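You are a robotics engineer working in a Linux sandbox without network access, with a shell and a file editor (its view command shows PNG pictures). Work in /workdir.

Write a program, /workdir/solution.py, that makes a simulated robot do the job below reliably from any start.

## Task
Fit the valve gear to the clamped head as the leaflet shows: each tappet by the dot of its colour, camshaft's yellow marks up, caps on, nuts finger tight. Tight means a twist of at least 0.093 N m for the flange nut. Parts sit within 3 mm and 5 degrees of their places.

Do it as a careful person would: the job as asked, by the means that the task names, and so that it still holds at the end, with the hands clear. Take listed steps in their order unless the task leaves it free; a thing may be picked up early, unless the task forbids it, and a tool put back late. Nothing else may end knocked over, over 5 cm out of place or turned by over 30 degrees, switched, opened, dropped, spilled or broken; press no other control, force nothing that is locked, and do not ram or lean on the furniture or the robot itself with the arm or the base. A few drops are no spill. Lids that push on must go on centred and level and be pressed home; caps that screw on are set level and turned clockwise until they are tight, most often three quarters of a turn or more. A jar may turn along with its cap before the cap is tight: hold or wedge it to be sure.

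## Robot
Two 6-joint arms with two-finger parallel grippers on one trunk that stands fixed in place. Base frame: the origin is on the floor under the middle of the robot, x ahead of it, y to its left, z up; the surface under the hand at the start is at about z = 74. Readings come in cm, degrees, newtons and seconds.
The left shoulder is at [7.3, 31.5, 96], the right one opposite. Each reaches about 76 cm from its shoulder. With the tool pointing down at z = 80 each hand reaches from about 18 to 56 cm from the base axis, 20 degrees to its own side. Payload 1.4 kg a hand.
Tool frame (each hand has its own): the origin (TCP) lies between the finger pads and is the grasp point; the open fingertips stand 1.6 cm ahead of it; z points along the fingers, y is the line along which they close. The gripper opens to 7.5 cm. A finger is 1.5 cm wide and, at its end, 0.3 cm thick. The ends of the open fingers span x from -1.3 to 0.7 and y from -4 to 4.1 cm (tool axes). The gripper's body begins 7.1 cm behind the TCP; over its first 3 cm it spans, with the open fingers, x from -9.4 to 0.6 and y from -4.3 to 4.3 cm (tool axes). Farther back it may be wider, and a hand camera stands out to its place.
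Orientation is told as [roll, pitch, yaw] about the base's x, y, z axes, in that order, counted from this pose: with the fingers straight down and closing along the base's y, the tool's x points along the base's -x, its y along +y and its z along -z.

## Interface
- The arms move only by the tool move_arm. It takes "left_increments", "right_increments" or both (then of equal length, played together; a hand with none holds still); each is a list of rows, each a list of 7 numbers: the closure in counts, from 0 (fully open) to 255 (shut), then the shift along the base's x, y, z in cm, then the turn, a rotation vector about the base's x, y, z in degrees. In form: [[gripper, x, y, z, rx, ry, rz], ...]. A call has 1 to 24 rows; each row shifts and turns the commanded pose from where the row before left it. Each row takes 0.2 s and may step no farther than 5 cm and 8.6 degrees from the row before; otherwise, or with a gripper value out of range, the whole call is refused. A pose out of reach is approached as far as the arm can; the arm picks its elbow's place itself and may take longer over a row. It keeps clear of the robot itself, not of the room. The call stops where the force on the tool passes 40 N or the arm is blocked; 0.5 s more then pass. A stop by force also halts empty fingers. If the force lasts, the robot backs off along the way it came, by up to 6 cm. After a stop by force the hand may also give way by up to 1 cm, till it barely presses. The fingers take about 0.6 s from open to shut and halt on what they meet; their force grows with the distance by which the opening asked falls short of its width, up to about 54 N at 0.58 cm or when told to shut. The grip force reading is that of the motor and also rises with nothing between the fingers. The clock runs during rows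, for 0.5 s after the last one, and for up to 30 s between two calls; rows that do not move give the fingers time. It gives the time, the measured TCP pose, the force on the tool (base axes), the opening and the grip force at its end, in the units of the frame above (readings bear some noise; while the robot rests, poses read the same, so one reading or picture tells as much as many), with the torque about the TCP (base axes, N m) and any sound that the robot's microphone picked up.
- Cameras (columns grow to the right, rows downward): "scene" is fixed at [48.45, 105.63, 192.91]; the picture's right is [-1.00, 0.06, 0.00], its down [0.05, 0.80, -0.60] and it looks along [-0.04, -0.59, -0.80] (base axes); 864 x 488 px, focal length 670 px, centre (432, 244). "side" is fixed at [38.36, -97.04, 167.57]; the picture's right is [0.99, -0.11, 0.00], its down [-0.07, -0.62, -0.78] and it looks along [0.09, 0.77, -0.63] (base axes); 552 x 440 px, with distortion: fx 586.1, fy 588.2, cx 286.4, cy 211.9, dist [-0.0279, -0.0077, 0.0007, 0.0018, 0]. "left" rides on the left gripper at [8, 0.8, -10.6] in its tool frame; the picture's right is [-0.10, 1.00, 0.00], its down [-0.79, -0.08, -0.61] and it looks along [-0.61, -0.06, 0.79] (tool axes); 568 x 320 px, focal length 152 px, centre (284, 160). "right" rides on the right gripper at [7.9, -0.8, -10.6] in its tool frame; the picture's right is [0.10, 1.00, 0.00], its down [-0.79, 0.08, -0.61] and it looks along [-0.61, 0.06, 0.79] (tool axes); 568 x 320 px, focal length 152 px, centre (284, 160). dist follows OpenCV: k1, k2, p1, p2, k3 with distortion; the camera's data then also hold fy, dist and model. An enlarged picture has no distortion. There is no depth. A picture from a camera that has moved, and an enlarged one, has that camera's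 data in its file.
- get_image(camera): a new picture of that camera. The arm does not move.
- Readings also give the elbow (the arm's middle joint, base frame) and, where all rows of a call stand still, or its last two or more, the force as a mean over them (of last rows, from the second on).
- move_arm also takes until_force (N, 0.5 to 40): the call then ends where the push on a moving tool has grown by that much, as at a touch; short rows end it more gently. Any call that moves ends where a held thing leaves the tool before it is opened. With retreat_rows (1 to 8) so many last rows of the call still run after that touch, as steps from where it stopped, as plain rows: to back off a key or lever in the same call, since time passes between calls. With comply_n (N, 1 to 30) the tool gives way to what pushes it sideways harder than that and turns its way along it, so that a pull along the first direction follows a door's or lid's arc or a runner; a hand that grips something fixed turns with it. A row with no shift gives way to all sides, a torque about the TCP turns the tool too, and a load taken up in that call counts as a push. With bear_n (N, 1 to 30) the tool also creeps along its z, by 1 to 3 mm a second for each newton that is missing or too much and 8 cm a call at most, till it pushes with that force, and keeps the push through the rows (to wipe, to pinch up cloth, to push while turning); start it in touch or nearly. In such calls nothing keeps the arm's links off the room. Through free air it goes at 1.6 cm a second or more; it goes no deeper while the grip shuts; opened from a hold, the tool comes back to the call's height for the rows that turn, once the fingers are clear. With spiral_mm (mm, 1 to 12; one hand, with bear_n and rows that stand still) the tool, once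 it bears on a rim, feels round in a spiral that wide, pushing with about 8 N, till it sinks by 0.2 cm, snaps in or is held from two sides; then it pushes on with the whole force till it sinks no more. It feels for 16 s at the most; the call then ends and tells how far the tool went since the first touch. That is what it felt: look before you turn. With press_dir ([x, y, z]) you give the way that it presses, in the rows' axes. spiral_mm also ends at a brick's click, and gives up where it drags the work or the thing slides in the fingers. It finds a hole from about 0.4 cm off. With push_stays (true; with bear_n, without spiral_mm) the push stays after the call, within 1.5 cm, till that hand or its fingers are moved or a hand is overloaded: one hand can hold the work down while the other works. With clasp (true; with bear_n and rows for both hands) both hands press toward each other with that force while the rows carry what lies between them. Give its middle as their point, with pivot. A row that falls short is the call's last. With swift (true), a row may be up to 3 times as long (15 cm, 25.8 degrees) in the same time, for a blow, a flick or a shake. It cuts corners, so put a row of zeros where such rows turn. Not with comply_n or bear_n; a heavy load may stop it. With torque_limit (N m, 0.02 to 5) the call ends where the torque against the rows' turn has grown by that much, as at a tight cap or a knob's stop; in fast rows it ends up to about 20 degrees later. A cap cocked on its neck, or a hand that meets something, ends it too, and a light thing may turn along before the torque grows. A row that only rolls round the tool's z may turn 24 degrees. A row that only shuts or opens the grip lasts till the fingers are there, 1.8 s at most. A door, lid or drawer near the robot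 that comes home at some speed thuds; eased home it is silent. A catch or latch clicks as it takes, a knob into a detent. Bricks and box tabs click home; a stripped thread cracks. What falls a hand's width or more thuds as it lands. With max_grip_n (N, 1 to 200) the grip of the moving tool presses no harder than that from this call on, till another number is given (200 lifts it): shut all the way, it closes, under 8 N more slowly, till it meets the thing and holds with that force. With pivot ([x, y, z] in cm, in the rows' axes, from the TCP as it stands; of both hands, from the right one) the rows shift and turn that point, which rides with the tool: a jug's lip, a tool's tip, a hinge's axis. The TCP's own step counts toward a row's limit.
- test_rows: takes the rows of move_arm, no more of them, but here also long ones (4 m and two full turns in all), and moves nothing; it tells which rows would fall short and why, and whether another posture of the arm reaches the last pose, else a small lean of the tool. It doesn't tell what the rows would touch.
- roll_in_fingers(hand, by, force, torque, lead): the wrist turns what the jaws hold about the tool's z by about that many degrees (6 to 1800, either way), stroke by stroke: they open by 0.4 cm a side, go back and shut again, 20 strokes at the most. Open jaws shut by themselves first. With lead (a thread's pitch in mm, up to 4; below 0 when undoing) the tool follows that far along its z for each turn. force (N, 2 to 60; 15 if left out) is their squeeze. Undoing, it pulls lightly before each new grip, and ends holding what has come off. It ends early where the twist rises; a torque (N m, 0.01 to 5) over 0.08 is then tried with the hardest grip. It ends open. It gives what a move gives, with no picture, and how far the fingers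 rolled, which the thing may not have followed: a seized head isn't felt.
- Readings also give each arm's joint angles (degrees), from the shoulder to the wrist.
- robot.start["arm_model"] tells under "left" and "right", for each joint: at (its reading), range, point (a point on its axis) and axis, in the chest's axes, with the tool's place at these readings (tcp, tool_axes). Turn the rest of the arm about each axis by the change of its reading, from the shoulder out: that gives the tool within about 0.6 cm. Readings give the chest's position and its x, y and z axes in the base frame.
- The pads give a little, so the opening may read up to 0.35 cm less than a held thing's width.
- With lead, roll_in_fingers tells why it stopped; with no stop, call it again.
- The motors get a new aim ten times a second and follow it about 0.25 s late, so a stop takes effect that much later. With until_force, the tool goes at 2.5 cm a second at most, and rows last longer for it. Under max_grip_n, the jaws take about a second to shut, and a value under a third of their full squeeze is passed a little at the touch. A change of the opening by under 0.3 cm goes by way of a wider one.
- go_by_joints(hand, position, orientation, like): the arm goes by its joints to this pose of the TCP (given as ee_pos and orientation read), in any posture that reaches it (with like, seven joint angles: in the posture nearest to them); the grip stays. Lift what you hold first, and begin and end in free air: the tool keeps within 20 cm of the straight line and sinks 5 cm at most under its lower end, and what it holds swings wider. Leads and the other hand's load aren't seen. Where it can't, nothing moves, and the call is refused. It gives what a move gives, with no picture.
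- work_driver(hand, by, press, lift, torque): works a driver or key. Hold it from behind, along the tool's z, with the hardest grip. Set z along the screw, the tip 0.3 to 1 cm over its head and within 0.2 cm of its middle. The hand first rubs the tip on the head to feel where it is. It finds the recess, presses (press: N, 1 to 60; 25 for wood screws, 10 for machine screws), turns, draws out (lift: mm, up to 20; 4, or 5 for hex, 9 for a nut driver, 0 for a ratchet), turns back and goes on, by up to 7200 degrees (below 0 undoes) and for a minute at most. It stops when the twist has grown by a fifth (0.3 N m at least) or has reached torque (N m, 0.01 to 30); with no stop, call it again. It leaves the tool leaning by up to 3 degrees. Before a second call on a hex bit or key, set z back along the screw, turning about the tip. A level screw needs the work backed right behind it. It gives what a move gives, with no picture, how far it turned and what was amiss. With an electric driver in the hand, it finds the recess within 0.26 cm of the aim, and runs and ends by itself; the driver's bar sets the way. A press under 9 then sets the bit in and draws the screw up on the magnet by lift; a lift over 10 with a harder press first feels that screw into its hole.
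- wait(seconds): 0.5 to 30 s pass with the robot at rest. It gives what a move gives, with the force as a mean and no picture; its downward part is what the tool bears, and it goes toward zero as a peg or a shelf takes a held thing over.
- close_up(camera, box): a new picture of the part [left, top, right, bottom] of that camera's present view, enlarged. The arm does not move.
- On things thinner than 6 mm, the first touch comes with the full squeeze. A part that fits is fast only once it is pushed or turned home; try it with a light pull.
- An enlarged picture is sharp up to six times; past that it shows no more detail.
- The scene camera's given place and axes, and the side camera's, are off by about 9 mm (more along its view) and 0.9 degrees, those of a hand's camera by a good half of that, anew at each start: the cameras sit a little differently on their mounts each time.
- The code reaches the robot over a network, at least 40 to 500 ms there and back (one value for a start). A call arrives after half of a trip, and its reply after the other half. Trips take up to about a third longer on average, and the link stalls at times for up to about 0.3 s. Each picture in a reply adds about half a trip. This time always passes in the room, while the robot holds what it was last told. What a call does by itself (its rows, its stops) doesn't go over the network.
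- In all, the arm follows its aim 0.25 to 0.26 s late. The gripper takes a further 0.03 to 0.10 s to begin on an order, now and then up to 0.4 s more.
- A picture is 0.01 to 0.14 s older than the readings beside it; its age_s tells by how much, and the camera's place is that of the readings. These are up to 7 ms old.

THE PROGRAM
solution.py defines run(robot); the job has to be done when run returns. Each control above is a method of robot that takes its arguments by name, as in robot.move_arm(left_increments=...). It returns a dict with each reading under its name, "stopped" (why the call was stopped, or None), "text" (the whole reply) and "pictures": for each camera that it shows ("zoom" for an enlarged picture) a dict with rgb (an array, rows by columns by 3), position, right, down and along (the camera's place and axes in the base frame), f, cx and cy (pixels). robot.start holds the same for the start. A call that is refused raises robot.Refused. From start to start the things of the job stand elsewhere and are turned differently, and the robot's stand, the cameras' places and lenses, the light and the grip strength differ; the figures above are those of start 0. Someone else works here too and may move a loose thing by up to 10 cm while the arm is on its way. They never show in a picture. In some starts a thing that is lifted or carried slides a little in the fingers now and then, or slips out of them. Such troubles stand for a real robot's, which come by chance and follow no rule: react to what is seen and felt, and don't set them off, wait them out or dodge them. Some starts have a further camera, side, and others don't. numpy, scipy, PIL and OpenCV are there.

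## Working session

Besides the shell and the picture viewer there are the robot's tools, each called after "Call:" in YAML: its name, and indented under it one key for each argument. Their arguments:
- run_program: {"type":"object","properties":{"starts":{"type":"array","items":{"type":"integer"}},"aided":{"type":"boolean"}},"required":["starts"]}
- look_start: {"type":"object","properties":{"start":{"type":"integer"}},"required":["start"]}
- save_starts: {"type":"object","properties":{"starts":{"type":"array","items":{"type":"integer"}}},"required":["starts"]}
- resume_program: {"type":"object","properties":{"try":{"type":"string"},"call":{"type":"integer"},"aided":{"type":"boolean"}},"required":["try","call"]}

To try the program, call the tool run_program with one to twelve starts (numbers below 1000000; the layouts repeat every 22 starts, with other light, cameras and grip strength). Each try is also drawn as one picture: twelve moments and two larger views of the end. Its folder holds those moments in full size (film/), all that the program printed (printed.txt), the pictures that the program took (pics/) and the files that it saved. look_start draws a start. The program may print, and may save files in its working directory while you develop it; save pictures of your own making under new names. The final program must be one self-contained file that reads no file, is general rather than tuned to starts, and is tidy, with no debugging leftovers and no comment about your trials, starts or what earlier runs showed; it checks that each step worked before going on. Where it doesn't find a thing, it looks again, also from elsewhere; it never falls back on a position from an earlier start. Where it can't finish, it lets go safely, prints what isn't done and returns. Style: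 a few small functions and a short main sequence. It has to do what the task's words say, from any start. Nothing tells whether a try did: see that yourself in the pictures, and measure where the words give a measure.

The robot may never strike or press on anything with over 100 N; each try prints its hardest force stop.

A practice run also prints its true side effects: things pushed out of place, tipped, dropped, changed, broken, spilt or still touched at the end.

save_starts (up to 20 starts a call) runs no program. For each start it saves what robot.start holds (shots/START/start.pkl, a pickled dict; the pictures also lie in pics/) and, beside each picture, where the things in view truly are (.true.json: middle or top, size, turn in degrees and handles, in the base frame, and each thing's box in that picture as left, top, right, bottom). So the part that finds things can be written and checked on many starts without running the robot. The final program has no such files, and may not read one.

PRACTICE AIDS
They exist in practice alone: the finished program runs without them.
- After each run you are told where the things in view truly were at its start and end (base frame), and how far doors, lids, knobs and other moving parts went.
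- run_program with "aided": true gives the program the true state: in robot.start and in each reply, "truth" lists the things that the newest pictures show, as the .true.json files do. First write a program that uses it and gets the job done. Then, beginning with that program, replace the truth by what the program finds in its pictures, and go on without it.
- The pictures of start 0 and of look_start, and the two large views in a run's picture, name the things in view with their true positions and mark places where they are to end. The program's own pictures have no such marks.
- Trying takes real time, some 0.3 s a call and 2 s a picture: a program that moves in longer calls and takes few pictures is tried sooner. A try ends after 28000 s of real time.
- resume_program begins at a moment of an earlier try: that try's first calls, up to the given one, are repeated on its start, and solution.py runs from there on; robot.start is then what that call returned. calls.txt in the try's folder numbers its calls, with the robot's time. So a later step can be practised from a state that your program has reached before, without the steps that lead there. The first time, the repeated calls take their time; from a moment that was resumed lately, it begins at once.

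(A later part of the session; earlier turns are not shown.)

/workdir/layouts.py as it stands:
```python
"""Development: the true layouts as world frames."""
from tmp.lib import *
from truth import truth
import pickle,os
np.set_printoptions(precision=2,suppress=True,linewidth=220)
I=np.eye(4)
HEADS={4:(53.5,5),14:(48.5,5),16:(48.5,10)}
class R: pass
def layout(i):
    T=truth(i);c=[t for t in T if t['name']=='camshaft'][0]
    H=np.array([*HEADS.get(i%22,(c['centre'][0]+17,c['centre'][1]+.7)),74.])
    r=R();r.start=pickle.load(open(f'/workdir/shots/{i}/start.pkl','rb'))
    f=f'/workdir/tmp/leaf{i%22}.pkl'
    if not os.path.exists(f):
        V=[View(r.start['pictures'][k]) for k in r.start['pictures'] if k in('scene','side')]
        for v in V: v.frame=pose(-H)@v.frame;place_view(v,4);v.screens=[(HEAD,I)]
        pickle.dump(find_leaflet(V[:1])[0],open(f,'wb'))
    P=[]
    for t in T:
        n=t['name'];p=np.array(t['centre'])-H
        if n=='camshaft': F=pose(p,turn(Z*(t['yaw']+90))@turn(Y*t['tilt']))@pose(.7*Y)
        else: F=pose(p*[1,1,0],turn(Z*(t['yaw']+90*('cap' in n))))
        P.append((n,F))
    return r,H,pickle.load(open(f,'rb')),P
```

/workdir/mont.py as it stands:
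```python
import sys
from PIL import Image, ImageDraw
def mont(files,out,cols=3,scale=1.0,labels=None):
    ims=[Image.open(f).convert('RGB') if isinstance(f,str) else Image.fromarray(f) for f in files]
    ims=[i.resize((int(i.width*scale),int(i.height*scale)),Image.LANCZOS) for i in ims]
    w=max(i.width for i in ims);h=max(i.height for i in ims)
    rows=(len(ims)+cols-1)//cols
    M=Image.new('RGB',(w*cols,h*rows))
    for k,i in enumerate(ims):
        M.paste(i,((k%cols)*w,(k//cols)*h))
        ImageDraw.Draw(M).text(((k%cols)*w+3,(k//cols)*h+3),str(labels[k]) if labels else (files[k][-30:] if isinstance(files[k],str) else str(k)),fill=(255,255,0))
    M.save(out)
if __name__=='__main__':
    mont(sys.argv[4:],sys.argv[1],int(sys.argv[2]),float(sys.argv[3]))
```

```bash
cd /workdir; awk '/SEAT camshaft/{p=1} p' runs/041_start134/log.txt | cut -c1-220 | head -50; echo; awk '/SEAT cap at x = 0, y = 19.5/{p=1} p' runs/041_start143/log.txt | cut -c1-220 | head -60
```

```text
460 737s SEAT camshaft at x = 0, y = 0
460 737s  PICK left camshaft lie 0 [-17.    -0.01   3.93   0.11  -0.14  -0.06] loose lean 21 [-54.  31. 111.  35. -24.  36.]
463 746s   measure True [-0.06 -0.06  0.11  0.19  1.52 -0.35] 0.79 lie 0 rival 0.00
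465 748s   measure True [ 0.01  0.   -0.02 -0.25 -0.37  0.21] 0.78 lie 0 rival 0.00
469 754s   glide  4 [-0.02 -0.04  0.07]
471 758s   picked  [2.34]
471 758s  PUT [-11.  32.   2.   0.   0.   0.]
476 769s !! stopped in row 1 (left hand): the held thing left the tool; the commanded pose is now the measured one ['stopped in row 1 (left hand): the held thing left the tool; the commanded pose is now the measured one'
476 769s   glide RAISED 4 [-0.93 -0.19  0.82] [0.  0.2 0. ] [  7.    21.86 127.71  52.11 -16.34  99.22]
476 769s   put RAISED
476 769s ## camshaft at x = 0, y = 0: stopped in row 1 (left hand): the held thing left the tool; the commanded pose is now the measured one
502 845s survey nut(-19.6,-33.7) nut(4.9,-37.6) nut(-11.6,-27.4) cap(15.1,-38.4) cap(11.6,-25.1) nut(1.3,-50.9) cap(13.0,-50.9) nut(-2.5,-38.5) nut(-3.2,-27.4) missing ['camshaft']
502 845s ## camshaft at x = 0, y = 0: none was found
527 922s survey nut(-19.6,-33.7) nut(4.9,-37.6) nut(-11.6,-27.4) cap(15.1,-38.4) cap(11.6,-25.1) nut(1.3,-50.9) cap(13.0,-50.9) nut(-2.5,-38.5) nut(-3.2,-27.4) missing ['camshaft']
527 922s ## camshaft at x = 0, y = 0: none was found
552 999s survey nut(-19.6,-33.7) nut(4.9,-37.6) nut(-11.6,-27.4) cap(15.1,-38.4) cap(11.6,-25.1) nut(1.3,-50.9) cap(13.0,-50.9) nut(-2.5,-38.5) nut(-3.2,-27.4) missing ['camshaft']
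552 999s ## camshaft at x = 0, y = 0: none was found
577 1075s survey nut(-19.6,-33.7) nut(4.9,-37.6) nut(-11.6,-27.4) cap(15.1,-38.4) cap(11.6,-25.1) nut(1.3,-50.9) cap(13.0,-50.9) nut(-2.5,-38.5) nut(-3.2,-27.4) missing ['camshaft']
577 1075s ## camshaft at x = 0, y = 0: none was found
602 1152s survey nut(-19.6,-33.7) nut(4.9,-37.6) nut(-11.6,-27.4) cap(15.1,-38.4) cap(11.6,-25.1) nut(1.3,-50.9) cap(13.0,-50.9) nut(-2.5,-38.5) nut(-3.2,-27.4) missing ['camshaft']
602 1152s ## camshaft at x = 0, y = 0: none was found
627 1229s survey nut(-19.6,-33.7) nut(4.9,-37.6) nut(-11.6,-27.4) cap(15.1,-38.4) cap(11.6,-25.1) nut(1.3,-50.9) cap(13.0,-50.9) nut(-2.5,-38.5) nut(-3.2,-27.4) missing ['camshaft']
627 1229s ## camshaft at x = 0, y = 0: none was found
652 1306s survey nut(-19.6,-33.7) nut(4.9,-37.6) nut(-11.6,-27.4) cap(15.1,-38.4) cap(11.6,-25.1) nut(1.3,-50.9) cap(13.0,-50.9) nut(-2.5,-38.5) nut(-3.2,-27.4) missing ['camshaft']
652 1306s ## camshaft at x = 0, y = 0: none was found
677 1383s survey nut(-19.6,-33.7) nut(4.9,-37.6) nut(-11.6,-27.4) cap(15.1,-38.4) cap(11.6,-25.1) nut(1.3,-50.9) cap(13.0,-50.9) nut(-2.5,-38.5) nut(-3.2,-27.4) missing ['camshaft']
677 1383s ## camshaft at x = 0, y = 0: none was found
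702 1460s survey nut(-19.6,-33.7) nut(4.9,-37.6) nut(-11.6,-27.4) cap(15.1,-38.4) cap(11.6,-25.1) nut(1.3,-50.9) cap(13.0,-50.9) nut(-2.5,-38.5) nut(-3.2,-27.4) missing ['camshaft']
702 1460s ## camshaft at x = 0, y = 0: none was found
727 1538s survey nut(-19.6,-33.7) nut(4.9,-37.6) nut(-11.6,-27.4) cap(15.1,-38.4) cap(11.6,-25.1) nut(1.3,-50.9) cap(13.0,-50.9) nut(-2.5,-38.5) nut(-3.2,-27.4) missing ['camshaft']
727 1538s ## camshaft at x = 0, y = 0: none was found
752 1615s survey nut(-19.6,-33.7) nut(4.9,-37.6) nut(-11.6,-27.4) cap(15.1,-38.4) cap(11.6,-25.1) nut(1.3,-50.9) cap(13.0,-50.9) nut(-2.5,-38.5) nut(-3.2,-27.4) missing ['camshaft']
752 1615s ## camshaft at x = 0, y = 0: none was found
777 1693s survey nut(-19.6,-33.7) nut(4.9,-37.6) nut(-11.6,-27.4) cap(15.1,-38.4) cap(11.6,-25.1) nut(1.3,-50.9) cap(13.0,-50.9) nut(-2.5,-38.5) nut(-3.2,-27.4) missing ['camshaft']
777 1693s ## camshaft at x = 0, y = 0: none was found
802 1770s survey nut(-19.6,-33.7) nut(4.9,-37.6) nut(-11.6,-27.4) cap(15.1,-38.4) cap(11.6,-25.1) nut(1.3,-50.9) cap(13.0,-50.9) nut(-2.5,-38.5) nut(-3.2,-27.4) missing ['camshaft']
802 1770s ## camshaft at x = 0, y = 0: none was found
827 1845s survey nut(-19.6,-33.7) nut(4.9,-37.6) nut(-11.6,-27.4) cap(15.1,-38.4) cap(11.6,-25.1) nut(1.3,-50.9) cap(13.0,-50.9) nut(-2.5,-38.5) nut(-3.2,-27.4) missing ['camshaft']
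827 1845s ## camshaft at x = 0, y = 0: none was found
852 1922s survey nut(-19.6,-33.7) nut(4.9,-37.6) nut(-11.6,-27.4) cap(15.1,-38.4) cap(11.6,-25.1) nut(1.3,-50.9) cap(13.0,-50.9) nut(-2.5,-38.5) nut(-3.2,-27.4) missing ['camshaft']
852 1922s ## camshaft at x = 0, y = 0: none was found
877 1998s survey nut(-19.6,-33.7) nut(4.9,-37.6) nut(-11.6,-27.4) cap(15.1,-38.4) cap(11.6,-25.1) nut(1.3,-50.9) cap(13.0,-50.9) nut(-2.5,-38.5) nut(-3.2,-27.4) missing ['camshaft']
877 1998s ## camshaft at x = 0, y = 0: none was found
902 2075s survey nut(-19.6,-33.7) nut(4.9,-37.6) nut(-11.6,-27.4) cap(15.1,-38.4) cap(11.6,-25.1) nut(1.3,-50.9) cap(13.0,-50.9) nut(-2.5,-38.5) nut(-3.2,-27.4) missing ['camshaft']
902 2075s ## camshaft at x = 0, y = 0: none was found
927 2152s survey nut(-19.6,-33.7) nut(4.9,-37.6) nut(-11.6,-27.4) cap(15.1,-38.4) cap(11.6,-25.1) nut(1.3,-50.9) cap(13.0,-50.9) nut(-2.5,-38.5) nut(-3.2,-27.4) missing ['camshaft']
927 2152s ## camshaft at x = 0, y = 0: none was found
952 2228s survey nut(-19.6,-33.7) nut(4.9,-37.6) nut(-11.6,-27.4) cap(15.1,-38.4) cap(11.6,-25.1) nut(1.3,-50.9) cap(13.0,-50.9) nut(-2.5,-38.5) nut(-3.2,-27.4) missing ['camshaft']
952 2228s ## camshaft at x = 0, y = 0: none was found
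952 2228s FAILED camshaft at x = 0, y = 0 real 2052 cpu 208

607 1023s SEAT cap at x = 0, y = 19.5
607 1023s  PICK right cap lie 0 [ 18.36 -31.52  -0.03   0.     0.    77.57] loose lean 43 [-29.  74.  42.  33.  34. -48.]
610 1046s   measure True [-0.09 -0.07 -0.05  0.    0.   -0.16] 0.63 lie 0 rival 0.64
612 1051s   measure True [ 0.25 -0.02  0.04  0.    0.    0.13] 0.63 lie 0 rival 0.00
620 1064s   glide  8 [ 0.09 -0.01  0.01]
621 1065s   picked RAISED [0.0]
621 1065s ## cap at x = 0, y = 19.5: the fingers didn't close on it properly
626 1072s   identify cap 0 [ 18.42 -31.53  -0.03  -0.     0.    78.92] 0.74
626 1072s survey nut(-10.3,-36.5) nut(-6.6,-24.6) nut(-19.1,-34.1) nut(-0.6,-29.5) nut(-15.9,-42.6) nut(2.4,-25.7) cap(18.4,-31.5) missing []
626 1072s  PICK right cap lie 0 [ 18.42 -31.53  -0.03   0.     0.    78.92] loose lean 41 [-29.  75.  39.  35.  32. -49.]
629 1098s   measure True [ 0.18 -0.12 -0.03  0.    0.    0.1 ] 0.64 lie 0 rival 0.64
631 1102s   measure True [-0.02  0.06  0.04  0.    0.    0.28] 0.60 lie 0 rival 0.00
635 1109s   glide  4 [ 0.06 -0.03  0.06]
636 1110s   picked RAISED [0.0]
636 1110s ## cap at x = 0, y = 19.5: the fingers didn't close on it properly
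641 1117s   identify cap 0 [ 18.42 -31.53  -0.03  -0.    -0.    78.93] 0.75
641 1117s survey nut(-10.3,-36.5) nut(-6.6,-24.6) nut(-19.1,-34.1) nut(-0.6,-29.5) nut(-15.9,-42.6) nut(2.4,-25.7) cap(18.4,-31.5) missing []
641 1117s  PICK right cap lie 0 [ 18.42 -31.53  -0.03   0.     0.    78.93] loose lean 42 [-29.  75.  41.  34.  33. -49.]
644 1144s   measure True [ 0.2  -0.1  -0.02  0.    0.   -0.01] 0.64 lie 0 rival 0.65
646 1148s   measure True [-0.01  0.01  0.    0.    0.    0.05] 0.61 lie 0 rival 0.00
649 1154s   glide  3 [-0.06  0.02  0.07]
650 1156s   picked RAISED [0.0]
650 1156s ## cap at x = 0, y = 19.5: the fingers didn't close on it properly
655 1162s   identify cap 0 [ 18.42 -31.53  -0.03  -0.     0.    78.91] 0.73
655 1162s survey nut(-10.3,-36.5) nut(-6.6,-24.6) nut(-19.1,-34.1) nut(-0.6,-29.5) nut(-15.9,-42.6) nut(2.4,-25.7) cap(18.4,-31.5) missing []
655 1162s  PICK right cap lie 0 [ 18.42 -31.53  -0.03   0.     0.    78.91] loose lean 43 [-29.  75.  41.  34.  34. -50.]
658 1190s   measure True [ 0.2  -0.11 -0.01  0.    0.    0.07] 0.65 lie 0 rival 0.65
660 1195s   measure True [-0.01  0.03  0.03  0.    0.    0.02] 0.61 lie 0 rival 0.00
666 1205s   glide  6 [-0.02 -0.11  0.02]
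667 1206s   picked RAISED [0.0]
667 1206s ## cap at x = 0, y = 19.5: the fingers didn't close on it properly
672 1213s   identify cap 0 [ 18.44 -31.54  -0.03  -0.     0.    79.22] 0.74
672 1213s survey nut(-10.3,-36.5) nut(-6.6,-24.6) nut(-19.1,-34.1) nut(-0.6,-29.5) nut(-15.9,-42.6) nut(2.4,-25.7) cap(18.4,-31.5) missing []
672 1213s  PICK right cap lie 0 [ 18.44 -31.54  -0.03   0.     0.    79.22] loose lean 42 [-29.  75.  39.  35.  33. -49.]
675 1240s   measure True [ 0.18 -0.11 -0.01  0.    0.    0.11] 0.63 lie 0 rival 0.64
677 1244s   measure True [ 0.02  0.03  0.02  0.    0.   -0.  ] 0.61 lie 0 rival 0.00
680 1249s   glide  3 [-0.09 -0.06 -0.  ]
681 1251s   picked RAISED [0.0]
681 1251s ## cap at x = 0, y = 19.5: the fingers didn't close on it properly
686 1257s   identify cap 0 [ 18.44 -31.54  -0.02   0.    -0.    79.33] 0.73
686 1257s survey nut(-10.3,-36.5) nut(-6.6,-24.6) nut(-19.1,-34.1) nut(-0.6,-29.5) nut(-15.9,-42.6) nut(2.4,-25.7) cap(18.4,-31.5) missing []
686 1257s  PICK right cap lie 0 [ 18.44 -31.54  -0.02   0.     0.    79.33] loose lean 42 [-29.  75.  39.  35.  34. -49.]
689 1285s   measure True [ 0.17 -0.13 -0.03  0.    0.    0.06] 0.65 lie 0 rival 0.65
691 1289s   measure True [0.03 0.02 0.01 0.   0.   0.12] 0.62 lie 0 rival 0.00
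693 1293s   glide  2 [ 0.05 -0.03  0.02]
694 1294s   picked RAISED [0.0]
694 1294s ## cap at x = 0, y = 19.5: the fingers didn't close on it properly
699 1301s   identify cap 0 [ 18.44 -31.54  -0.03  -0.     0.    79.19] 0.74
699 1301s survey nut(-10.3,-36.5) nut(-6.6,-24.6) nut(-19.1,-34.1) nut(-0.6,-29.5) nut(-15.9,-42.6) nut(2.4,-25.7) cap(18.4,-31.5) missing []
699 1301s  PICK right cap lie 0 [ 18.44 -31.54  -0.03   0.     0.    79.19] loose lean 43 [-29.  75.  41.  34.  34. -49.]
702 1330s   measure True [ 0.2  -0.12 -0.02  0.    0.    0.16] 0.64 lie 0 rival 0.64
704 1334s   measure True [-0.    0.02  0.02  0.    0.    0.14] 0.61 lie 0 rival 0.00
709 1342s   glide  5 [-0.05 -0.08 -0.01]
710 1344s   picked RAISED [0.0]
710 1344s ## cap at x = 0, y = 19.5: the fingers didn't close on it properly
715 1350s   identify cap 0 [ 18.44 -31.54  -0.03   0.    -0.    79.34] 0.74
715 1350s survey nut(-10.3,-36.5) nut(-6.6,-24.6) nut(-19.1,-34.1) nut(-0.6,-29.5) nut(-15.9,-42.6) nut(2.4,-25.7) cap(18.4,-31.5) missing []
715 1350s  PICK right cap lie 0 [ 18.44 -31.54  -0.03   0.     0.    79.34] loose lean 42 [-29.  75.  40.  34.  33. -49.]
718 1379s   measure True [ 0.21 -0.13 -0.03  0.    0.   -0.01] 0.64 lie 0 rival 0.64
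720 1383s   measure True [-0.05  0.04  0.03  0.    0.    0.11] 0.60 lie 0 rival 0.00
```

```bash
cd /workdir && ls runs/041_start143/keep | awk '$0>"0600" && $0<"0660"'; ls runs/041_start143/pics | sort -n | awk -F_ '$1>600 && $1<680' | grep png | tr '\n' ' '; python3 mont.py tmp/m.png 3 1.0 runs/041_start143/keep/0610_measure.jpg runs/041_start143/keep/0612_measure.jpg runs/041_start143/keep/0626_identify.jpg runs/041_start143/keep/0629_measure.jpg runs/041_start143/keep/0631_measure.jpg runs/041_start143/film/10*
```

```text
0607_seen.jpg
0607_seen.pkl
0610_measure.jpg
0612_measure.jpg
0626_identify.jpg
0626_identify.pkl
0629_measure.jpg
0631_measure.jpg
0641_identify.jpg
0641_identify.pkl
0644_measure.jpg
0646_measure.jpg
0655_identify.jpg
0655_identify.pkl
0658_measure.jpg
609_zoom.png 620_zoom.png 621_zoom.png 624_zoom.png 626_zoom.png 633_zoom.png 634_zoom.png 639_zoom.png 640_zoom.png 655_zoom.png 664_zoom.png 665_zoom.png 668_zoom.png 670_zoom.png 
```

View /workdir/tmp/m.png

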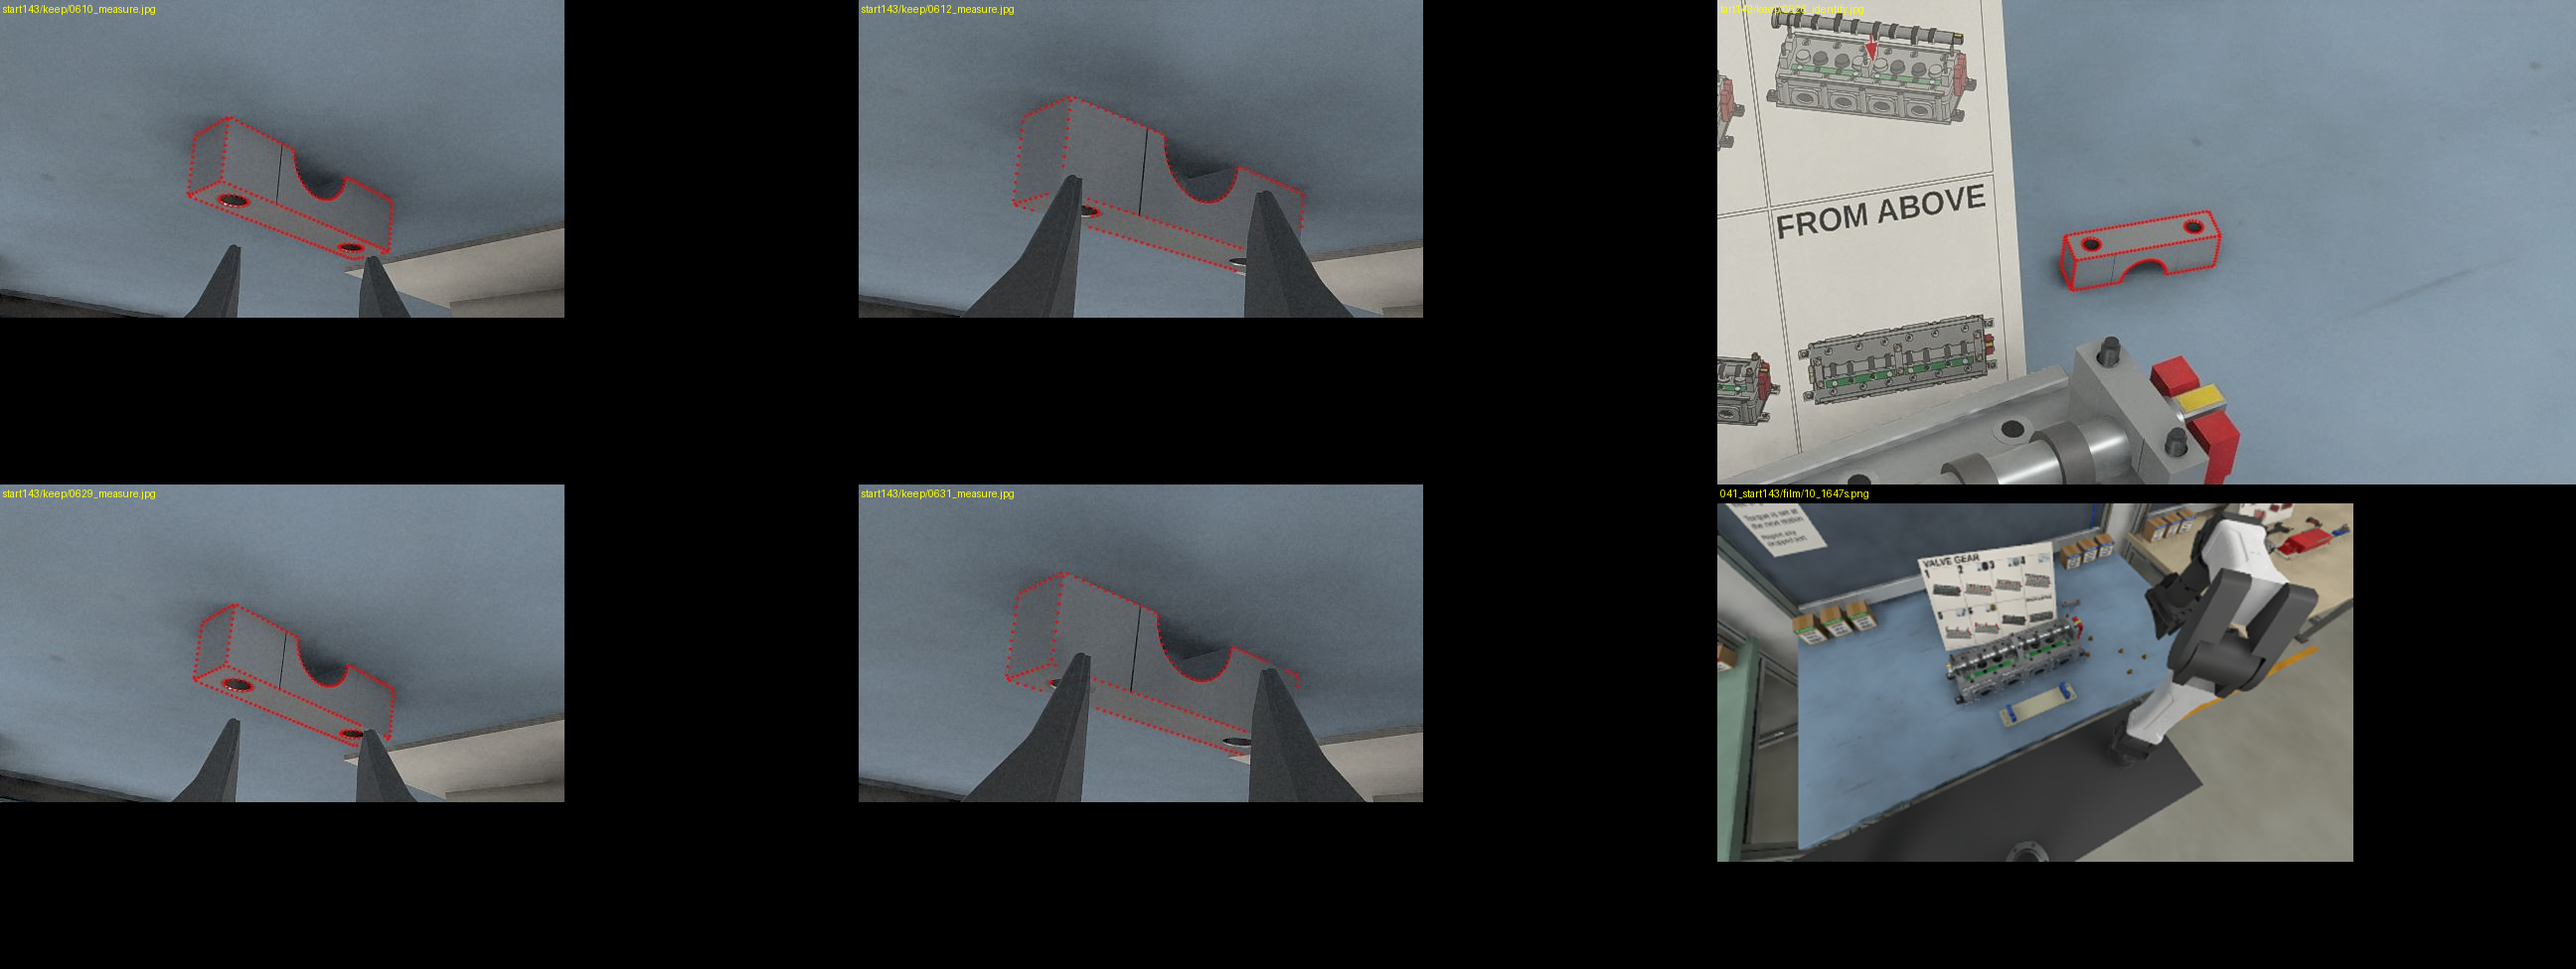

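```bash
cd /workdir && cat plan_test.py; cat pt.sh; grep "set up" runs/041_start143/log.txt runs/041_start134/log.txt; cat tmp/far.py | head -40
```

```text
"""Development: plans whole jobs on the true layouts, with routes, without a robot."""
from layouts import *
import tmp.lib as lib,time,sys
KN={'black tappet':BLACK,'silver tappet':SILVER,'camshaft':SHAFT,'camshaft cap':CAPS,'flange nut':NUTS}
def seats():
    dots=[SILVER,BLACK,BLACK,SILVER]*2
    S=[Seat(k,(0,y,6.4)) for k in(BLACK,SILVER) for y,d in zip(BORES,dots) if d is k]+[Seat(SHAFT,(0,0,BEARING))]
    return S+[Seat(CAPS,(0,y,BEARING)) for y in(0,19.5,-19.5)]+[Seat(NUTS,(x,y,13)) for y in(0,19.5,-19.5) for x in(2.7,-2.7)]
def jump(b,a,T,out):
    P=hand_points(round(a.opening,1))
    if a.part: P=np.vstack([P,carry(a.held,a.part.kind.shape.points[::7])])
    r=route_to(a,T,P,b.things(a.part))
    if r is None: out.append('NOROUTE')
    a.joints=a.joints_at(T)
for i in map(int,sys.argv[1:]):
    r,H,L,P=layout(i);b=Bench(r);b.head=H;b.leaflet=L
    for a in b.arms: a.stand=pose(-H)@a.stand;a.joints=a.joints_at(pose(-H)@PARKED[a.side])
    b.parts=[Part(KN[n],F) for n,F in P]
    if i==4: b.parts[[p.kind for p in b.parts].index(SHAFT)].frame@=turned(180*Y)
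    t0=time.process_time();out=[]
    for s in seats():
        if not b.loose(s.kind):
            if s.kind is not NUTS: out.append('none');continue
            b.parts.append(Part(NUTS,pose([-8,-33,0])))
        out.append('|'+s.kind.name[:3])
        for hop in range(5):
            e=Errand(b,s,0)
            try: p,g,firm,_=e.first_grip();(a,rel),*_=g.items()
            except Mishap: out.append('FAIL'+str([q.frame[:2,3].round() for q in b.loose(s.kind)]));b.parts.remove(b.loose(s.kind)[0]);break
            if len(g)>1: out.append('BOTH');p.frame=s.frame;p.fitted=True;break
            a.opening=s.kind.span;jump(b,a,backed(p.frame@rel,3.8),out);a.joints=a.joints_at(p.frame@rel)
            a.part,a.held,a.opening=p,inv(rel),s.kind.width
            w=e.way_to_seat(a) if firm else None
            out.append(a.side[0].upper()+('' if firm else '~%d/%.2f'%(90-angle_between((p.frame@rel)[:3,1],Z),room_around(carry(p.frame@rel,hand_points(s.kind.span)),b.things()))))
            if w:
                jump(b,a,raised(w[1],s.kind.mouth+3)@rel,out);p.frame=s.frame;p.fitted=True;a.part=None
                if w[0]: out.append(str(w[0]))
                break
            try: F=e.best_stopover(a)
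            except Mishap: out.append('NOSPOT');a.part=None;b.parts.remove(p);break
            jump(b,a,raised(F,3)@rel,out);p.frame=F;a.part=None;out.append('(%d,%d,%d)'%tuple(F[:3,3].round())+(str(turn_of(F).round()) if s.kind is SHAFT else ''))
    print(i,H[:2],' '.join(out),'%.0fs'%(time.process_time()-t0),flush=True)
python3 -c "import dev;dev.load()"
(python3 plan_test.py 0 1 2 3 4 5 6 7 8 9 10 > tmp/p1.txt & python3 plan_test.py 11 12 13 14 15 16 17 18 19 20 21 > tmp/p2.txt; wait); cat tmp/p1.txt tmp/p2.txt | sed 's/|bla/|b/g;s/|sil/|s/g;s/|nut/|n/g;s/|cap/|c/g;s/array//g'
runs/041_start143/log.txt:53 80s set up [ 48.45 -20.32  74.  ] [ 12.47   0.82   0.     0.    -0.   -11.12] ['s', 'b', 'b', 's', 's', 'b', 'b', 's']
runs/041_start134/log.txt:50 76s set up [37.54 -0.12 74.  ] [ 20.71   9.79   0.    -0.    -0.   -10.38] ['s', 'b', 'b', 's', 's', 'b', 'b', 's']
import sys;sys.path.insert(0,'/workdir')
from layouts import *
import tmp.lib as lib,time
r,H,L,P=layout(18);b=Bench(r);b.head=H;b.leaflet=L
for a in b.arms: a.stand=pose(-H)@a.stand;a.joints=a.joints_at(pose(-H)@PARKED[a.side])
D=lib.differential_evolution
def de(*a,**k):
    r=D(*a,**k);print('   x',r.x);return r
lib.differential_evolution=de
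print(H,step_of(L))
for dx in (1,1.5,1.8,2,2.3):
    p=Part(BLACK,pose((25.9+dx,26.7,0)));b.parts=[p];e=Errand(b,Seat(BLACK,(0,11.9,6.4)),0);a=b.arms[0];t=time.time()
    c,h=e.askew_grip(a,p);T=p.frame@h;pts=hand_points(4.5);rm=room_around(carry(T,pts)[:,None],b.things())
    print(dx,'%.1f'%c,'lean',angle_between(T[:3,2],-Z).round(),a.joints_at(T).round(),a.joints_at(backed(T,HOVER)).round(),rm.min(),pts[rm.argmin()],carry(T,pts)[:,2].min(),'%.0fs'%(time.time()-t))
```

```bash
cd /workdir && for s in 132 136 137 138 139 140; do echo == $s; grep -B7 -A4 '##.*:' runs/041_start$s/log.txt | cut -c1-200; done | head -230
```

```text
== 132
240 350s   seen [ -0.01  -0.01   0.07   0.21   0.62 149.85] 0.76
240 350s   fitted 
240 350s DONE black tappet at x = 0, y = 6.7 real 508 cpu 42
240 350s SEAT black tappet at x = 0, y = 11.9
240 350s  PICK left black tappet lie 0 [  9.88  41.82  -0.07   0.     0.   170.  ] firm lean 30 [24. 75. 35. 36.  6. -3.]
243 356s   measure True [-1.1  -0.8   0.17  0.    0.    0.  ] 0.36 lie 0 rival 0.76
243 356s   picked RAISED [4.54]
243 356s ## black tappet at x = 0, y = 11.9: it stood differently from how it had seemed
244 359s  PICK left black tappet lie 0 [ 11.1   42.42   0.1    0.     0.   170.  ] firm lean 35 [24. 73. 40. 28.  6. -3.]
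247 363s   measure True [0.16 0.47 0.05 0.   0.   0.  ] 0.80 lie 0 rival 0.78
249 365s   measure True [ 0.13  0.06 -0.01  0.    0.   -0.  ] 0.77 lie 0 rival 0.00
253 372s   glide  4 [-0.02 -0.03 -0.12]
--
451 697s   measure False [0. 0. 0. 0. 0. 0.]  lie 0 rival 0.00
453 699s   measure False [0. 0. 0. 0. 0. 0.]  lie 0 rival 0.00
461 711s   glide  8 [-0.14 -0.07  0.  ]
463 714s   picked  [2.97]
463 714s  FIT 0 [ -3.  36.  90.  31.  20. -39.]
464 715s !! stopped in row 1 (left hand): the force on the tool passed its limit at 40 N (the readings are from after the stop); the commanded pose is now the measured one ['stopped in row 1 (left han
464 715s   fitted RAISED
464 715s ## silver tappet at x = 0, y = 16: stopped in row 1 (left hand): the force on the tool passed its limit at 40 N (the readings are from after the stop); the commanded pose is now the measured 
465 717s !! stopped in row 5 (left hand): the force on the tool passed its limit at 40 N (the readings are from after the stop); the commanded pose is now the measured one ['stopped in row 5 (left han
465 717s  PUT [-11.  37.   0.   0.   0. 160.]
473 736s   glide  6 [-0.07 -0.1  -0.1 ]
475 739s   let go at [-11.12  36.89  -0.11   0.37   0.39 160.03] 2.97 [0.06, -0.01, -0.03]
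== 136
655 997s   seen [-0.13 -0.05  0.14 -1.07  0.03  0.07] 0.50
655 997s   fitted 
655 997s DONE cap at x = 0, y = 0 real 1097 cpu 81
655 997s SEAT cap at x = 0, y = -19.5
655 997s  PICK right cap lie 0 [  0.06 -47.12   0.01   0.     0.    90.46] firm lean 15 [-11.  55.  72.  47. -15.  77.]
658 1004s   measure RAISED [ 0.  0.  0.  0.  0. -0.] 0.01 lie 0 rival 0.00
658 1004s   picked RAISED [3.19]
658 1004s ## cap at x = 0, y = -19.5: it wasn't where it had been seen
662 1011s   identify cap 0 [  7.57 -49.03  -0.02  -0.    -0.    93.43] 0.74
662 1011s survey cap(10.1,-29.3) nut(-10.4,-19.2) nut(-13.9,-33.5) nut(-3.0,-24.5) nut(-14.9,-38.8) nut(-6.6,-35.0) nut(-6.6,-40.5) cap(7.6,-49.0) missing []
662 1011s  PICK right cap lie 0 [ 10.12 -29.27   0.     0.     0.    43.16] firm lean 25 [  3.  66.  51.  40.  16. -39.]
665 1019s   measure True [-0.05  0.03  0.07  0.    0.   -0.05] 0.77 lie 0 rival 0.77
--
713 1089s   seen [0.01 0.01 0.12 0.35 0.23 0.28] 0.64
713 1089s   fitted 
713 1089s DONE cap at x = 0, y = -19.5 real 1187 cpu 87
713 1089s SEAT cap at x = 0, y = 19.5
713 1089s  PICK right cap lie 0 [  7.57 -49.03  -0.02   0.     0.    93.43] firm lean 20 [ -1.  79.  32.  64. -21. -97.]
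716 1100s   measure RAISED [ 0.  0.  0.  0.  0. -0.] 0.30 lie 0 rival 0.24
716 1100s   picked RAISED [3.19]
716 1100s ## cap at x = 0, y = 19.5: it wasn't where it had been seen
720 1108s   identify cap 0 [  7.57 -49.02  -0.03  -0.    -0.    93.46] 0.75
722 1108s   identify cap 0 [  7.56 -49.03  -0.02  -0.    -0.    93.43] 0.74
735 1108s   identify cap 0 [  7.49 -49.09   0.02   0.     0.    93.42] 0.86
737 1108s   identify cap 0 [  7.49 -49.09   0.02   0.     0.    93.39] 0.86
--
761 1144s   identify None None [ -27.63  -26.43    0.92  118.84  -34.09 -104.28] 0.31
762 1144s   identify cap 0 [  7.6  -48.97   0.01  -0.     0.    93.58] 0.68
786 1188s   identify cap 0 [  7.52 -49.    -0.01   0.    -0.    93.47] 0.71
800 1211s   identify None None [ 25.04 -19.02   1.55  71.69  67.7  -71.69] 0.75
816 1233s   identify cap 0 [  7.31 -49.31  -0.    -0.    -0.    93.36] 0.70
838 1274s   identify None None [  6.03 -47.31   1.54   0.69  90.    -0.69] 0.28
855 1309s survey nut(-10.4,-19.2) nut(-13.9,-33.5) nut(-3.0,-24.5) nut(-14.9,-38.8) nut(-6.6,-35.0) nut(-6.6,-40.5) missing ['cap']
855 1309s ## cap at x = 0, y = 19.5: none was found
858 1315s   identify cap 0 [  7.57 -49.02  -0.03  -0.    -0.    93.42] 0.76
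858 1315s survey nut(-10.4,-19.2) nut(-13.9,-33.5) nut(-3.0,-24.5) nut(-14.9,-38.8) nut(-6.6,-35.0) nut(-6.6,-40.5) cap(7.6,-49.0) missing []
858 1315s  PICK right cap lie 0 [  7.57 -49.02  -0.03   0.     0.    93.42] firm lean 20 [ -1.  79.  32.  64. -21. -97.]
861 1329s   measure True [ 0.19 -0.91  0.27  0.    0.    0.04] 0.90 lie 0 rival 0.90
861 1329s   picked RAISED [3.16]
861 1329s ## cap at x = 0, y = 19.5: it stood differently from how it had seemed
862 1332s !! stopped in row 7 (right hand): the force on the tool passed its limit at 40 N (the readings are from after the stop); the commanded pose is now the measured one ['stopped in row 7 (right 
862 1332s  PICK right cap lie 0 [  8.46 -48.78   0.24   0.     0.    93.45] loose lean 12 [ -3.  73.  39.  58. -11. -99.]
865 1351s   measure True [-0.19  0.87 -0.13  0.    0.   -0.2 ] 0.90 lie 0 rival 0.88
867 1354s   measure True [-0.    0.08 -0.08  0.    0.    0.04] 0.89 lie 0 rival 0.00
== 137
157 265s   seen [ -0.01   0.03   0.06   0.58  -0.46 160.01] 0.80
157 265s   fitted 
157 265s DONE black tappet at x = 0, y = -11.9 real 382 cpu 43
157 265s SEAT black tappet at x = 0, y = -6.7
157 265s  PICK left black tappet lie 0 [-12.57  41.65  -0.07   0.     0.   170.  ] firm lean 15 [ 33.  23. 129.  24.  16. -76.]
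161 276s   measure RAISED [-0.  0.  0.  0.  0.  0.] 0.01 lie 0 rival 0.00
161 276s   picked RAISED [4.53]
161 276s ## black tappet at x = 0, y = -6.7: it wasn't where it had been seen
165 284s   identify None None [ -27.17   57.91    0.92  118.51  -29.56 -102.06] 0.38
166 284s survey cam(-16.9,0.1) sil(-11.3,35.3) bla(24.4,28.1) sil(9.8,29.2) cap(4.2,-41.6) sil(10.6,43.7) cap(16.3,-45.1) bla(-13.1,26.4) nut(-18.4,-31.4) nut(-21.9,-25.3) nut(-10.2,-35.5) cap(6.0,-30
166 284s  PICK left black tappet lie 0 [ -5.73  40.28  -0.08   0.     0.   170.  ] firm lean 15 [ 26.  29. 119.  17.  -3.  16.]
169 294s   measure True [-0.26  0.03  0.04  0.    0.    0.  ] 0.78 lie 0 rival 0.80
--
646 1149s   measure True [ 0.71 -0.39 -0.08  0.    0.   -0.32] 0.80 lie 0 rival 0.81
648 1154s   measure True [ 0.52 -0.11 -0.05  0.    0.    0.31] 0.77 lie 0 rival 0.00
655 1167s   glide  7 [-0.12  0.09  0.05]
657 1171s   picked  [1.69]
657 1171s  PUT [-17. -18.   0.   0.   0.  90.]
658 1178s !! stopped in row 24 (right hand): the held thing left the tool; the commanded pose is now the measured one ['heard: thud', 'stopped in row 24 (right hand): the held thing left the tool; the
658 1178s   put RAISED
658 1178s ## cap at x = 0, y = 19.5: stopped in row 24 (right hand): the held thing left the tool; the commanded pose is now the measured one
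662 1182s   identify None None [-22.68   5.77   0.     0.    -0.   -16.24] 0.26
671 1182s   identify None None [-22.66   5.78   0.01   0.    -0.   -16.21] 0.26
675 1182s   identify None None [ -27.17   57.96    0.92  118.43  -28.67 -101.62] 0.37
678 1182s   identify nut 0 [-14.67 -38.78   0.01  -0.     0.    12.72] 0.90
679 1182s   identify cap 0 [ -8.81 -35.2   -0.02  -0.     0.    56.04] 0.53
679 1182s survey nut(-18.4,-31.4) nut(-21.9,-25.3) nut(-10.2,-35.5) nut(-8.5,-54.5) nut(-10.7,-22.4) nut(-5.9,-32.0) nut(-14.7,-38.8) cap(-8.8,-35.2) missing []
679 1182s  PICK right cap lie 0 [ -8.81 -35.2   -0.02   0.     0.    56.04] firm lean 10 [  4.  28. 123.  29.   7. -53.]
682 1214s   measure True [  1.09  -0.24   1.91  -0.39 180.     0.  ] 0.63 lie 2 rival 0.63
682 1214s   picked RAISED [3.19]
682 1214s ## cap at x = 0, y = 19.5: it stood differently from how it had seemed
683 1219s  PICK right cap lie 2 [ -8.   -34.43   1.88 -84.9  158.72   0.  ] loose lean 55 [-14.  29. 143. -12.  49. -59.]
686 1224s   measure True [ 0.13 -0.21 -0.04 -0.    0.   -1.72] 0.52 lie 2 rival 0.61
688 1228s   measure True [ 0.2  -0.12 -0.05  0.    0.    0.34] 0.48 lie 2 rival 0.00
692 1236s   glide  4 [-0.04 -0.07 -0.1 ]
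--
946 1803s   seen [  0.01   0.     0.03  -0.09   0.06 170.48] 0.89
946 1803s   fitted 
946 1803s DONE nut at x = 2.7, y = 0 real 1903 cpu 121
946 1803s SEAT nut at x = -2.7, y = 0
946 1803s  PICK right nut lie 0 [ -5.91 -31.96  -0.     0.     0.     3.55] firm lean 35 [ 16.  29. 127.  20. -34.  68.]
950 1815s   measure True [ 1.97 -0.43 -0.08  0.    0.   -9.8 ] 0.24 lie 0 rival 0.88
950 1815s   picked RAISED [2.75]
950 1815s ## nut at x = -2.7, y = 0: it stood differently from how it had seemed
951 1819s  PICK right nut lie 0 [-10.21 -35.49   0.     0.     0.    74.36] firm lean 35 [ 11.  19. 146.   1. -29.  50.]
954 1823s   measure RAISED [0. 0. 0. 0. 0. 0.] 0.02 lie 0 rival 0.00
954 1823s   picked RAISED [2.75]
954 1823s ## nut at x = -2.7, y = 0: it wasn't where it had been seen
955 1826s  PICK right nut lie 0 [ -3.92 -32.26  -0.09   0.     0.    -6.25] firm lean 35 [  8.  24. 139. -11.  -9.  10.]
958 1830s   measure True [ 0.13 -0.02 -0.11  0.    0.    0.46] 0.88 lie 0 rival 0.89
960 1834s   measure True [ 0.01  0.   -0.03  0.    0.    0.09] 0.89 lie 0 rival 0.00
964 1841s   glide  4 [ 0.09 -0.03  0.03]
== 138
176 238s   seen [-0.01 -0.    0.04  0.4  -0.06 79.97] 0.81
176 238s   fitted 
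176 238s DONE black tappet at x = 0, y = -6.7 real 379 cpu 39
176 238s SEAT black tappet at x = 0, y = 6.7
176 238s  PICK left black tappet lie 0 [-14.25  42.25  -0.11   0.     0.   170.  ] firm lean 20 [ 24.  29. 119.  24. -20.  73.]
179 245s   measure RAISED [ 0.  0.  0.  0.  0. -0.] 0.04 lie 0 rival 0.00
179 245s   picked RAISED [4.49]
179 245s ## black tappet at x = 0, y = 6.7: it wasn't where it had been seen
183 251s survey cam(-17.0,0.3) nut(-22.0,-16.3) nut(-22.5,-28.0) nut(-6.0,-28.5) nut(-15.6,-28.6) nut(5.2,-34.3) nut(-12.4,-36.4) sil(1.8,35.8) sil(-14.0,26.0) sil(12.6,37.0) cap(10.1,-26.1) cap(12.5,
183 251s  PICK left black tappet lie 0 [-10.95  36.33  -0.09   0.     0.   170.  ] firm lean 20 [  9.  28. 122.  11.   9. -30.]
186 259s   measure True [-0.42 -0.28  0.01  0.    0.    0.  ] 0.80 lie 0 rival 0.81
188 261s   measure True [-0.   -0.23 -0.09  0.    0.   -0.  ] 0.76 lie 0 rival 0.00
--
506 763s !! None ['right hand out of reach, approached as far as the arm can: row 18 (row 18: the arm would meet the other arm; short by 0.9 cm and 2.0 degrees)']
508 763s   measure True [-0.22  0.6   0.04  0.11 -0.87  0.44] 0.82 lie 0 rival 0.00
509 764s !! None ['right hand out of reach, approached as far as the arm can: row 1 (row 1: the arm would meet the other arm; short by 0.5 cm and 1.0 degrees)']
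510 764s   measure True [ 0.02  0.01 -0.02 -0.01  0.76  0.09] 0.82 lie 0 rival 0.00
511 765s !! None ['right hand out of reach, approached as far as the arm can: row 1 (row 1: the arm would meet the other arm; short by 0.5 cm and 0.0 degrees)']
511 765s   glide RAISED 1 [-1.09 -1.87  3.75] [-0.2 -0.5  0. ] [ 47.23  22.26 120.27  19.71 -15.14 -45.96]
511 765s   picked RAISED [4.67, 4.67]
511 765s ## camshaft at x = 0, y = 0: something was in the hand's way
512 766s !! None ['left hand out of reach, approached as far as the arm can: row 1 (row 1: the arm would meet the other arm; short by 0.8 cm and 0.0 degrees)']
513 768s  PICK left camshaft lie 0 [-17.06   0.04   3.9    0.12  -0.3    0.2 ] firm lean 27 [-41.  18. 138.  -5.   7.  52.]
513 768s  PICK right camshaft lie 0 [-17.06   0.04   3.9    0.12  -0.3    0.2 ] firm lean 25 [ 49.  33. 114.  18. -19. -45.]
517 776s   measure True [ 0.18 -0.55  0.02  0.09  0.3  -0.42] 0.84 lie 0 rival 0.00
--
524 787s !! None ['right hand out of reach, approached as far as the arm can: row 17 (row 17: the arm would meet the other arm; short by 1.4 cm and 2.0 degrees)']
526 787s   measure True [-0.23  0.54  0.1   0.13 -1.91  0.56] 0.75 lie 0 rival 0.00
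527 788s !! None ['right hand out of reach, approached as far as the arm can: row 1 (row 1: the arm would meet the other arm; short by 0.4 cm and 1.0 degrees)']
528 788s   measure True [ 0.   -0.01 -0.    0.01  0.28 -0.07] 0.77 lie 0 rival 0.00
529 789s !! None ['right hand out of reach, approached as far as the arm can: row 1 (row 1: the arm would meet the other arm; short by 0.4 cm and 1.0 degrees)']
529 789s   glide RAISED 1 [-0.01 -2.16  4.32] [-0.4 -0.1  0.5] [ 46.53  25.52 113.67  26.79 -17.73 -43.8 ]
529 789s   picked RAISED [4.67, 4.67]
529 789s ## camshaft at x = 0, y = 0: something was in the hand's way
530 790s !! None ['left hand out of reach, approached as far as the arm can: row 1 (row 1: the arm would meet the other arm; short by 0.8 cm and 0.0 degrees)']
531 792s  PICK left camshaft lie 0 [-17.05   0.01   3.97   0.34  -1.62   0.28] firm lean 30 [-39.  16. 143. -11.   3.  55.]
531 792s  PICK right camshaft lie 0 [-17.05   0.01   3.97   0.34  -1.62   0.28] firm lean 27 [ 50.  33. 115.  16. -20. -45.]
535 800s   measure True [ 0.36 -0.36 -0.02 -0.22  1.21 -0.26] 0.83 lie 0 rival 0.00
--
545 815s !! None ['right hand out of reach, approached as far as the arm can: row 18 (row 18: the arm would meet the other arm; short by 1.0 cm and 2.0 degrees)']
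547 815s   measure True [-0.33  0.43  0.06  0.15 -3.18  0.25] 0.76 lie 0 rival 0.00
548 817s !! None ['right hand out of reach, approached as far as the arm can: row 1 (row 1: the arm would meet the other arm; short by 0.6 cm and 1.0 degrees)']
549 817s   measure True [-0.   -0.01 -0.01 -0.17  0.1  -0.07] 0.78 lie 0 rival 0.00
550 818s !! None ['right hand out of reach, approached as far as the arm can: row 1 (row 1: the arm would meet the other arm; short by 0.5 cm and 1.0 degrees)']
550 818s   glide RAISED 1 [-0.48 -1.75  4.08] [ 0.7 -0.4  0.4] [ 47.8   25.3  114.94  25.24 -17.98 -44.35]
550 818s   picked RAISED [4.67, 4.67]
550 818s ## camshaft at x = 0, y = 0: something was in the hand's way
552 822s  PICK left camshaft lie 0 [-17.02   0.01   3.93  -0.    -3.39   0.1 ] firm lean 34 [-37.  15. 148. -19.  -2.  57.]
552 822s  PICK right camshaft lie 0 [-17.02   0.01   3.93  -0.    -3.39   0.1 ] firm lean 30 [ 34.  19. 142.  -7.  -7. -62.]
556 829s   measure True [ 0.33 -0.34  0.05  0.28  2.95 -0.  ] 0.84 lie 0 rival 0.00
558 831s   measure True [ 0.01 -0.03 -0.12 -0.16  0.16 -0.14] 0.83 lie 0 rival 0.00
== 139
175 264s   seen [-0.   -0.    0.02  0.71  0.17 80.08] 0.78
175 264s   fitted 
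175 264s DONE black tappet at x = 0, y = -6.7 real 411 cpu 42
175 264s SEAT black tappet at x = 0, y = 6.7
175 264s  PICK left black tappet lie 0 [ 18.17  34.51  -0.04   0.     0.   170.  ] firm lean 40 [ 8. 83. 23. 34.  1. -1.]
178 273s   measure True [-0.24 -0.23 -0.13  0.    0.   -0.  ] 0.78 lie 0 rival 0.74
178 273s   picked RAISED [4.46]
178 273s ## black tappet at x = 0, y = 6.7: it stood differently from how it had seemed
179 276s  PICK left black tappet lie 0 [ 18.45  34.7   -0.17   0.     0.   170.  ] firm lean 45 [ 8. 75. 43. 17.  1. -0.]
182 281s   measure True [-0.06  0.03  0.11  0.    0.   -0.  ] 0.75 lie 0 rival 0.75
184 284s   measure True [ 0.02  0.12  0.    0.    0.   -0.  ] 0.76 lie 0 rival 0.00
190 293s   glide  6 [-0.02 -0.07 -0.02]
--
685 1107s   seen [ 0.04 -0.02  0.08  0.1   0.26  0.11] 0.71
685 1107s   fitted 
685 1107s DONE cap at x = 0, y = -19.5 real 1208 cpu 112
685 1107s SEAT cap at x = 0, y = 19.5
685 1107s  PICK right cap lie 0 [ 13.2  -38.69   0.04   0.     0.    65.88] loose lean 21 [-15.  79.  33.  56.  15. 104.]
688 1129s   measure RAISED [0. 0. 0. 0. 0. 0.] 0.01 lie 0 rival 0.00
688 1129s   picked RAISED [3.2]
688 1129s ## cap at x = 0, y = 19.5: it wasn't where it had been seen
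692 1137s   identify cap 0 [  7.24 -40.07   0.03   0.     0.    75.32] 0.90
693 1137s survey nut(-11.6,-21.9) nut(-15.6,-27.8) nut(-8.2,-30.0) nut(-11.1,-35.1) nut(1.1,-27.5) nut(-3.1,-38.8) cap(7.2,-40.1) missing []
693 1137s  PICK right cap lie 0 [  7.24 -40.07   0.03   0.     0.    75.32] loose lean 11 [ -6.  70.  43.  59.   6. -80.]
696 1160s   measure True [ 0.36 -0.01  0.05  0.    0.    0.13] 0.86 lie 0 rival 0.86
== 140
388 597s   refit  [ 0.02 -0.   -0.03  0.    0.32 -0.01] 0.68 0.69 open [2.97]
392 603s   glide  4 [-0.05  0.04  0.07]
394 607s   sunk (array([-0.17, -0.22,  1.52, -0.81,  0.51, -0.07]), 'F', array([-1.2, -0.1,  1.4]))
395 609s   sunk (array([-0.09, -0.16,  1.4 , -0.66,  0.25,  0.2 ]), 'F', array([-2.1,  0.6,  6.1]))
396 626s !! None ['the left tool went since the first touch: [0.01, 0.02, -0.05]']
396 626s   sunk (array([-0.3 , -0.21,  1.4 ,  0.1 , -0.19,  0.23]), 'F', array([-4.7,  4.5,  6.9]))
398 629s   fitted RAISED
398 629s ## silver tappet at x = 0, y = -2.6: it wouldn't go in
399 631s  PUT [-23. -18.   0.   0.   0.  80.]
404 643s   glide  4 [-0.06  0.02 -0.02]
406 646s   let go at [-22.89 -17.83  -0.08   0.18  -0.28  80.26] 2.97 [0.02, 0.04, 0.02]
409 651s   put 
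--
452 717s SEAT silver tappet at x = 0, y = 2.6
452 717s  PICK left silver tappet lie 0 [-19.82  44.75  -0.06   0.     0.   170.  ] firm lean 15 [ 47.  32. 122.  37. -13. -63.]
456 728s   measure True [ 0.06 -0.09  0.07  0.    0.   -0.  ] 0.61 lie 0 rival 0.62
458 731s   measure True [ 0.    0.01 -0.02  0.    0.    0.  ] 0.64 lie 0 rival 0.00
462 736s   glide  4 [-0.02 -0.01  0.01]
464 740s !! stopped in row 8 (left hand): the held thing left the tool; the commanded pose is now the measured one ['stopped in row 8 (left hand): the held thing left the tool; the commanded pose is n
464 740s   picked RAISED [0.0]
464 740s ## silver tappet at x = 0, y = 2.6: it slipped
468 747s   identify silver tappet 0 [-20.88  46.51  -0.06   0.     0.     0.  ] 0.61
468 747s survey cam(-17.1,-0.0) nut(-20.7,-28.5) nut(-13.5,-31.8) nut(-13.9,-26.9) nut(-8.9,-33.4) nut(-13.1,-38.0) nut(1.3,-46.4) cap(-2.4,-38.6) cap(14.2,-25.7) sil(9.0,38.3) cap(19.8,-35.4) sil(-20
468 747s  PICK left silver tappet lie 0 [-20.88  46.51  -0.06   0.     0.   170.  ] firm lean 15 [ 48.  37. 112.  46. -10. -42.]
471 755s   measure True [ 0.08 -0.08  0.08  0.    0.    0.  ] 0.61 lie 0 rival 0.61
```

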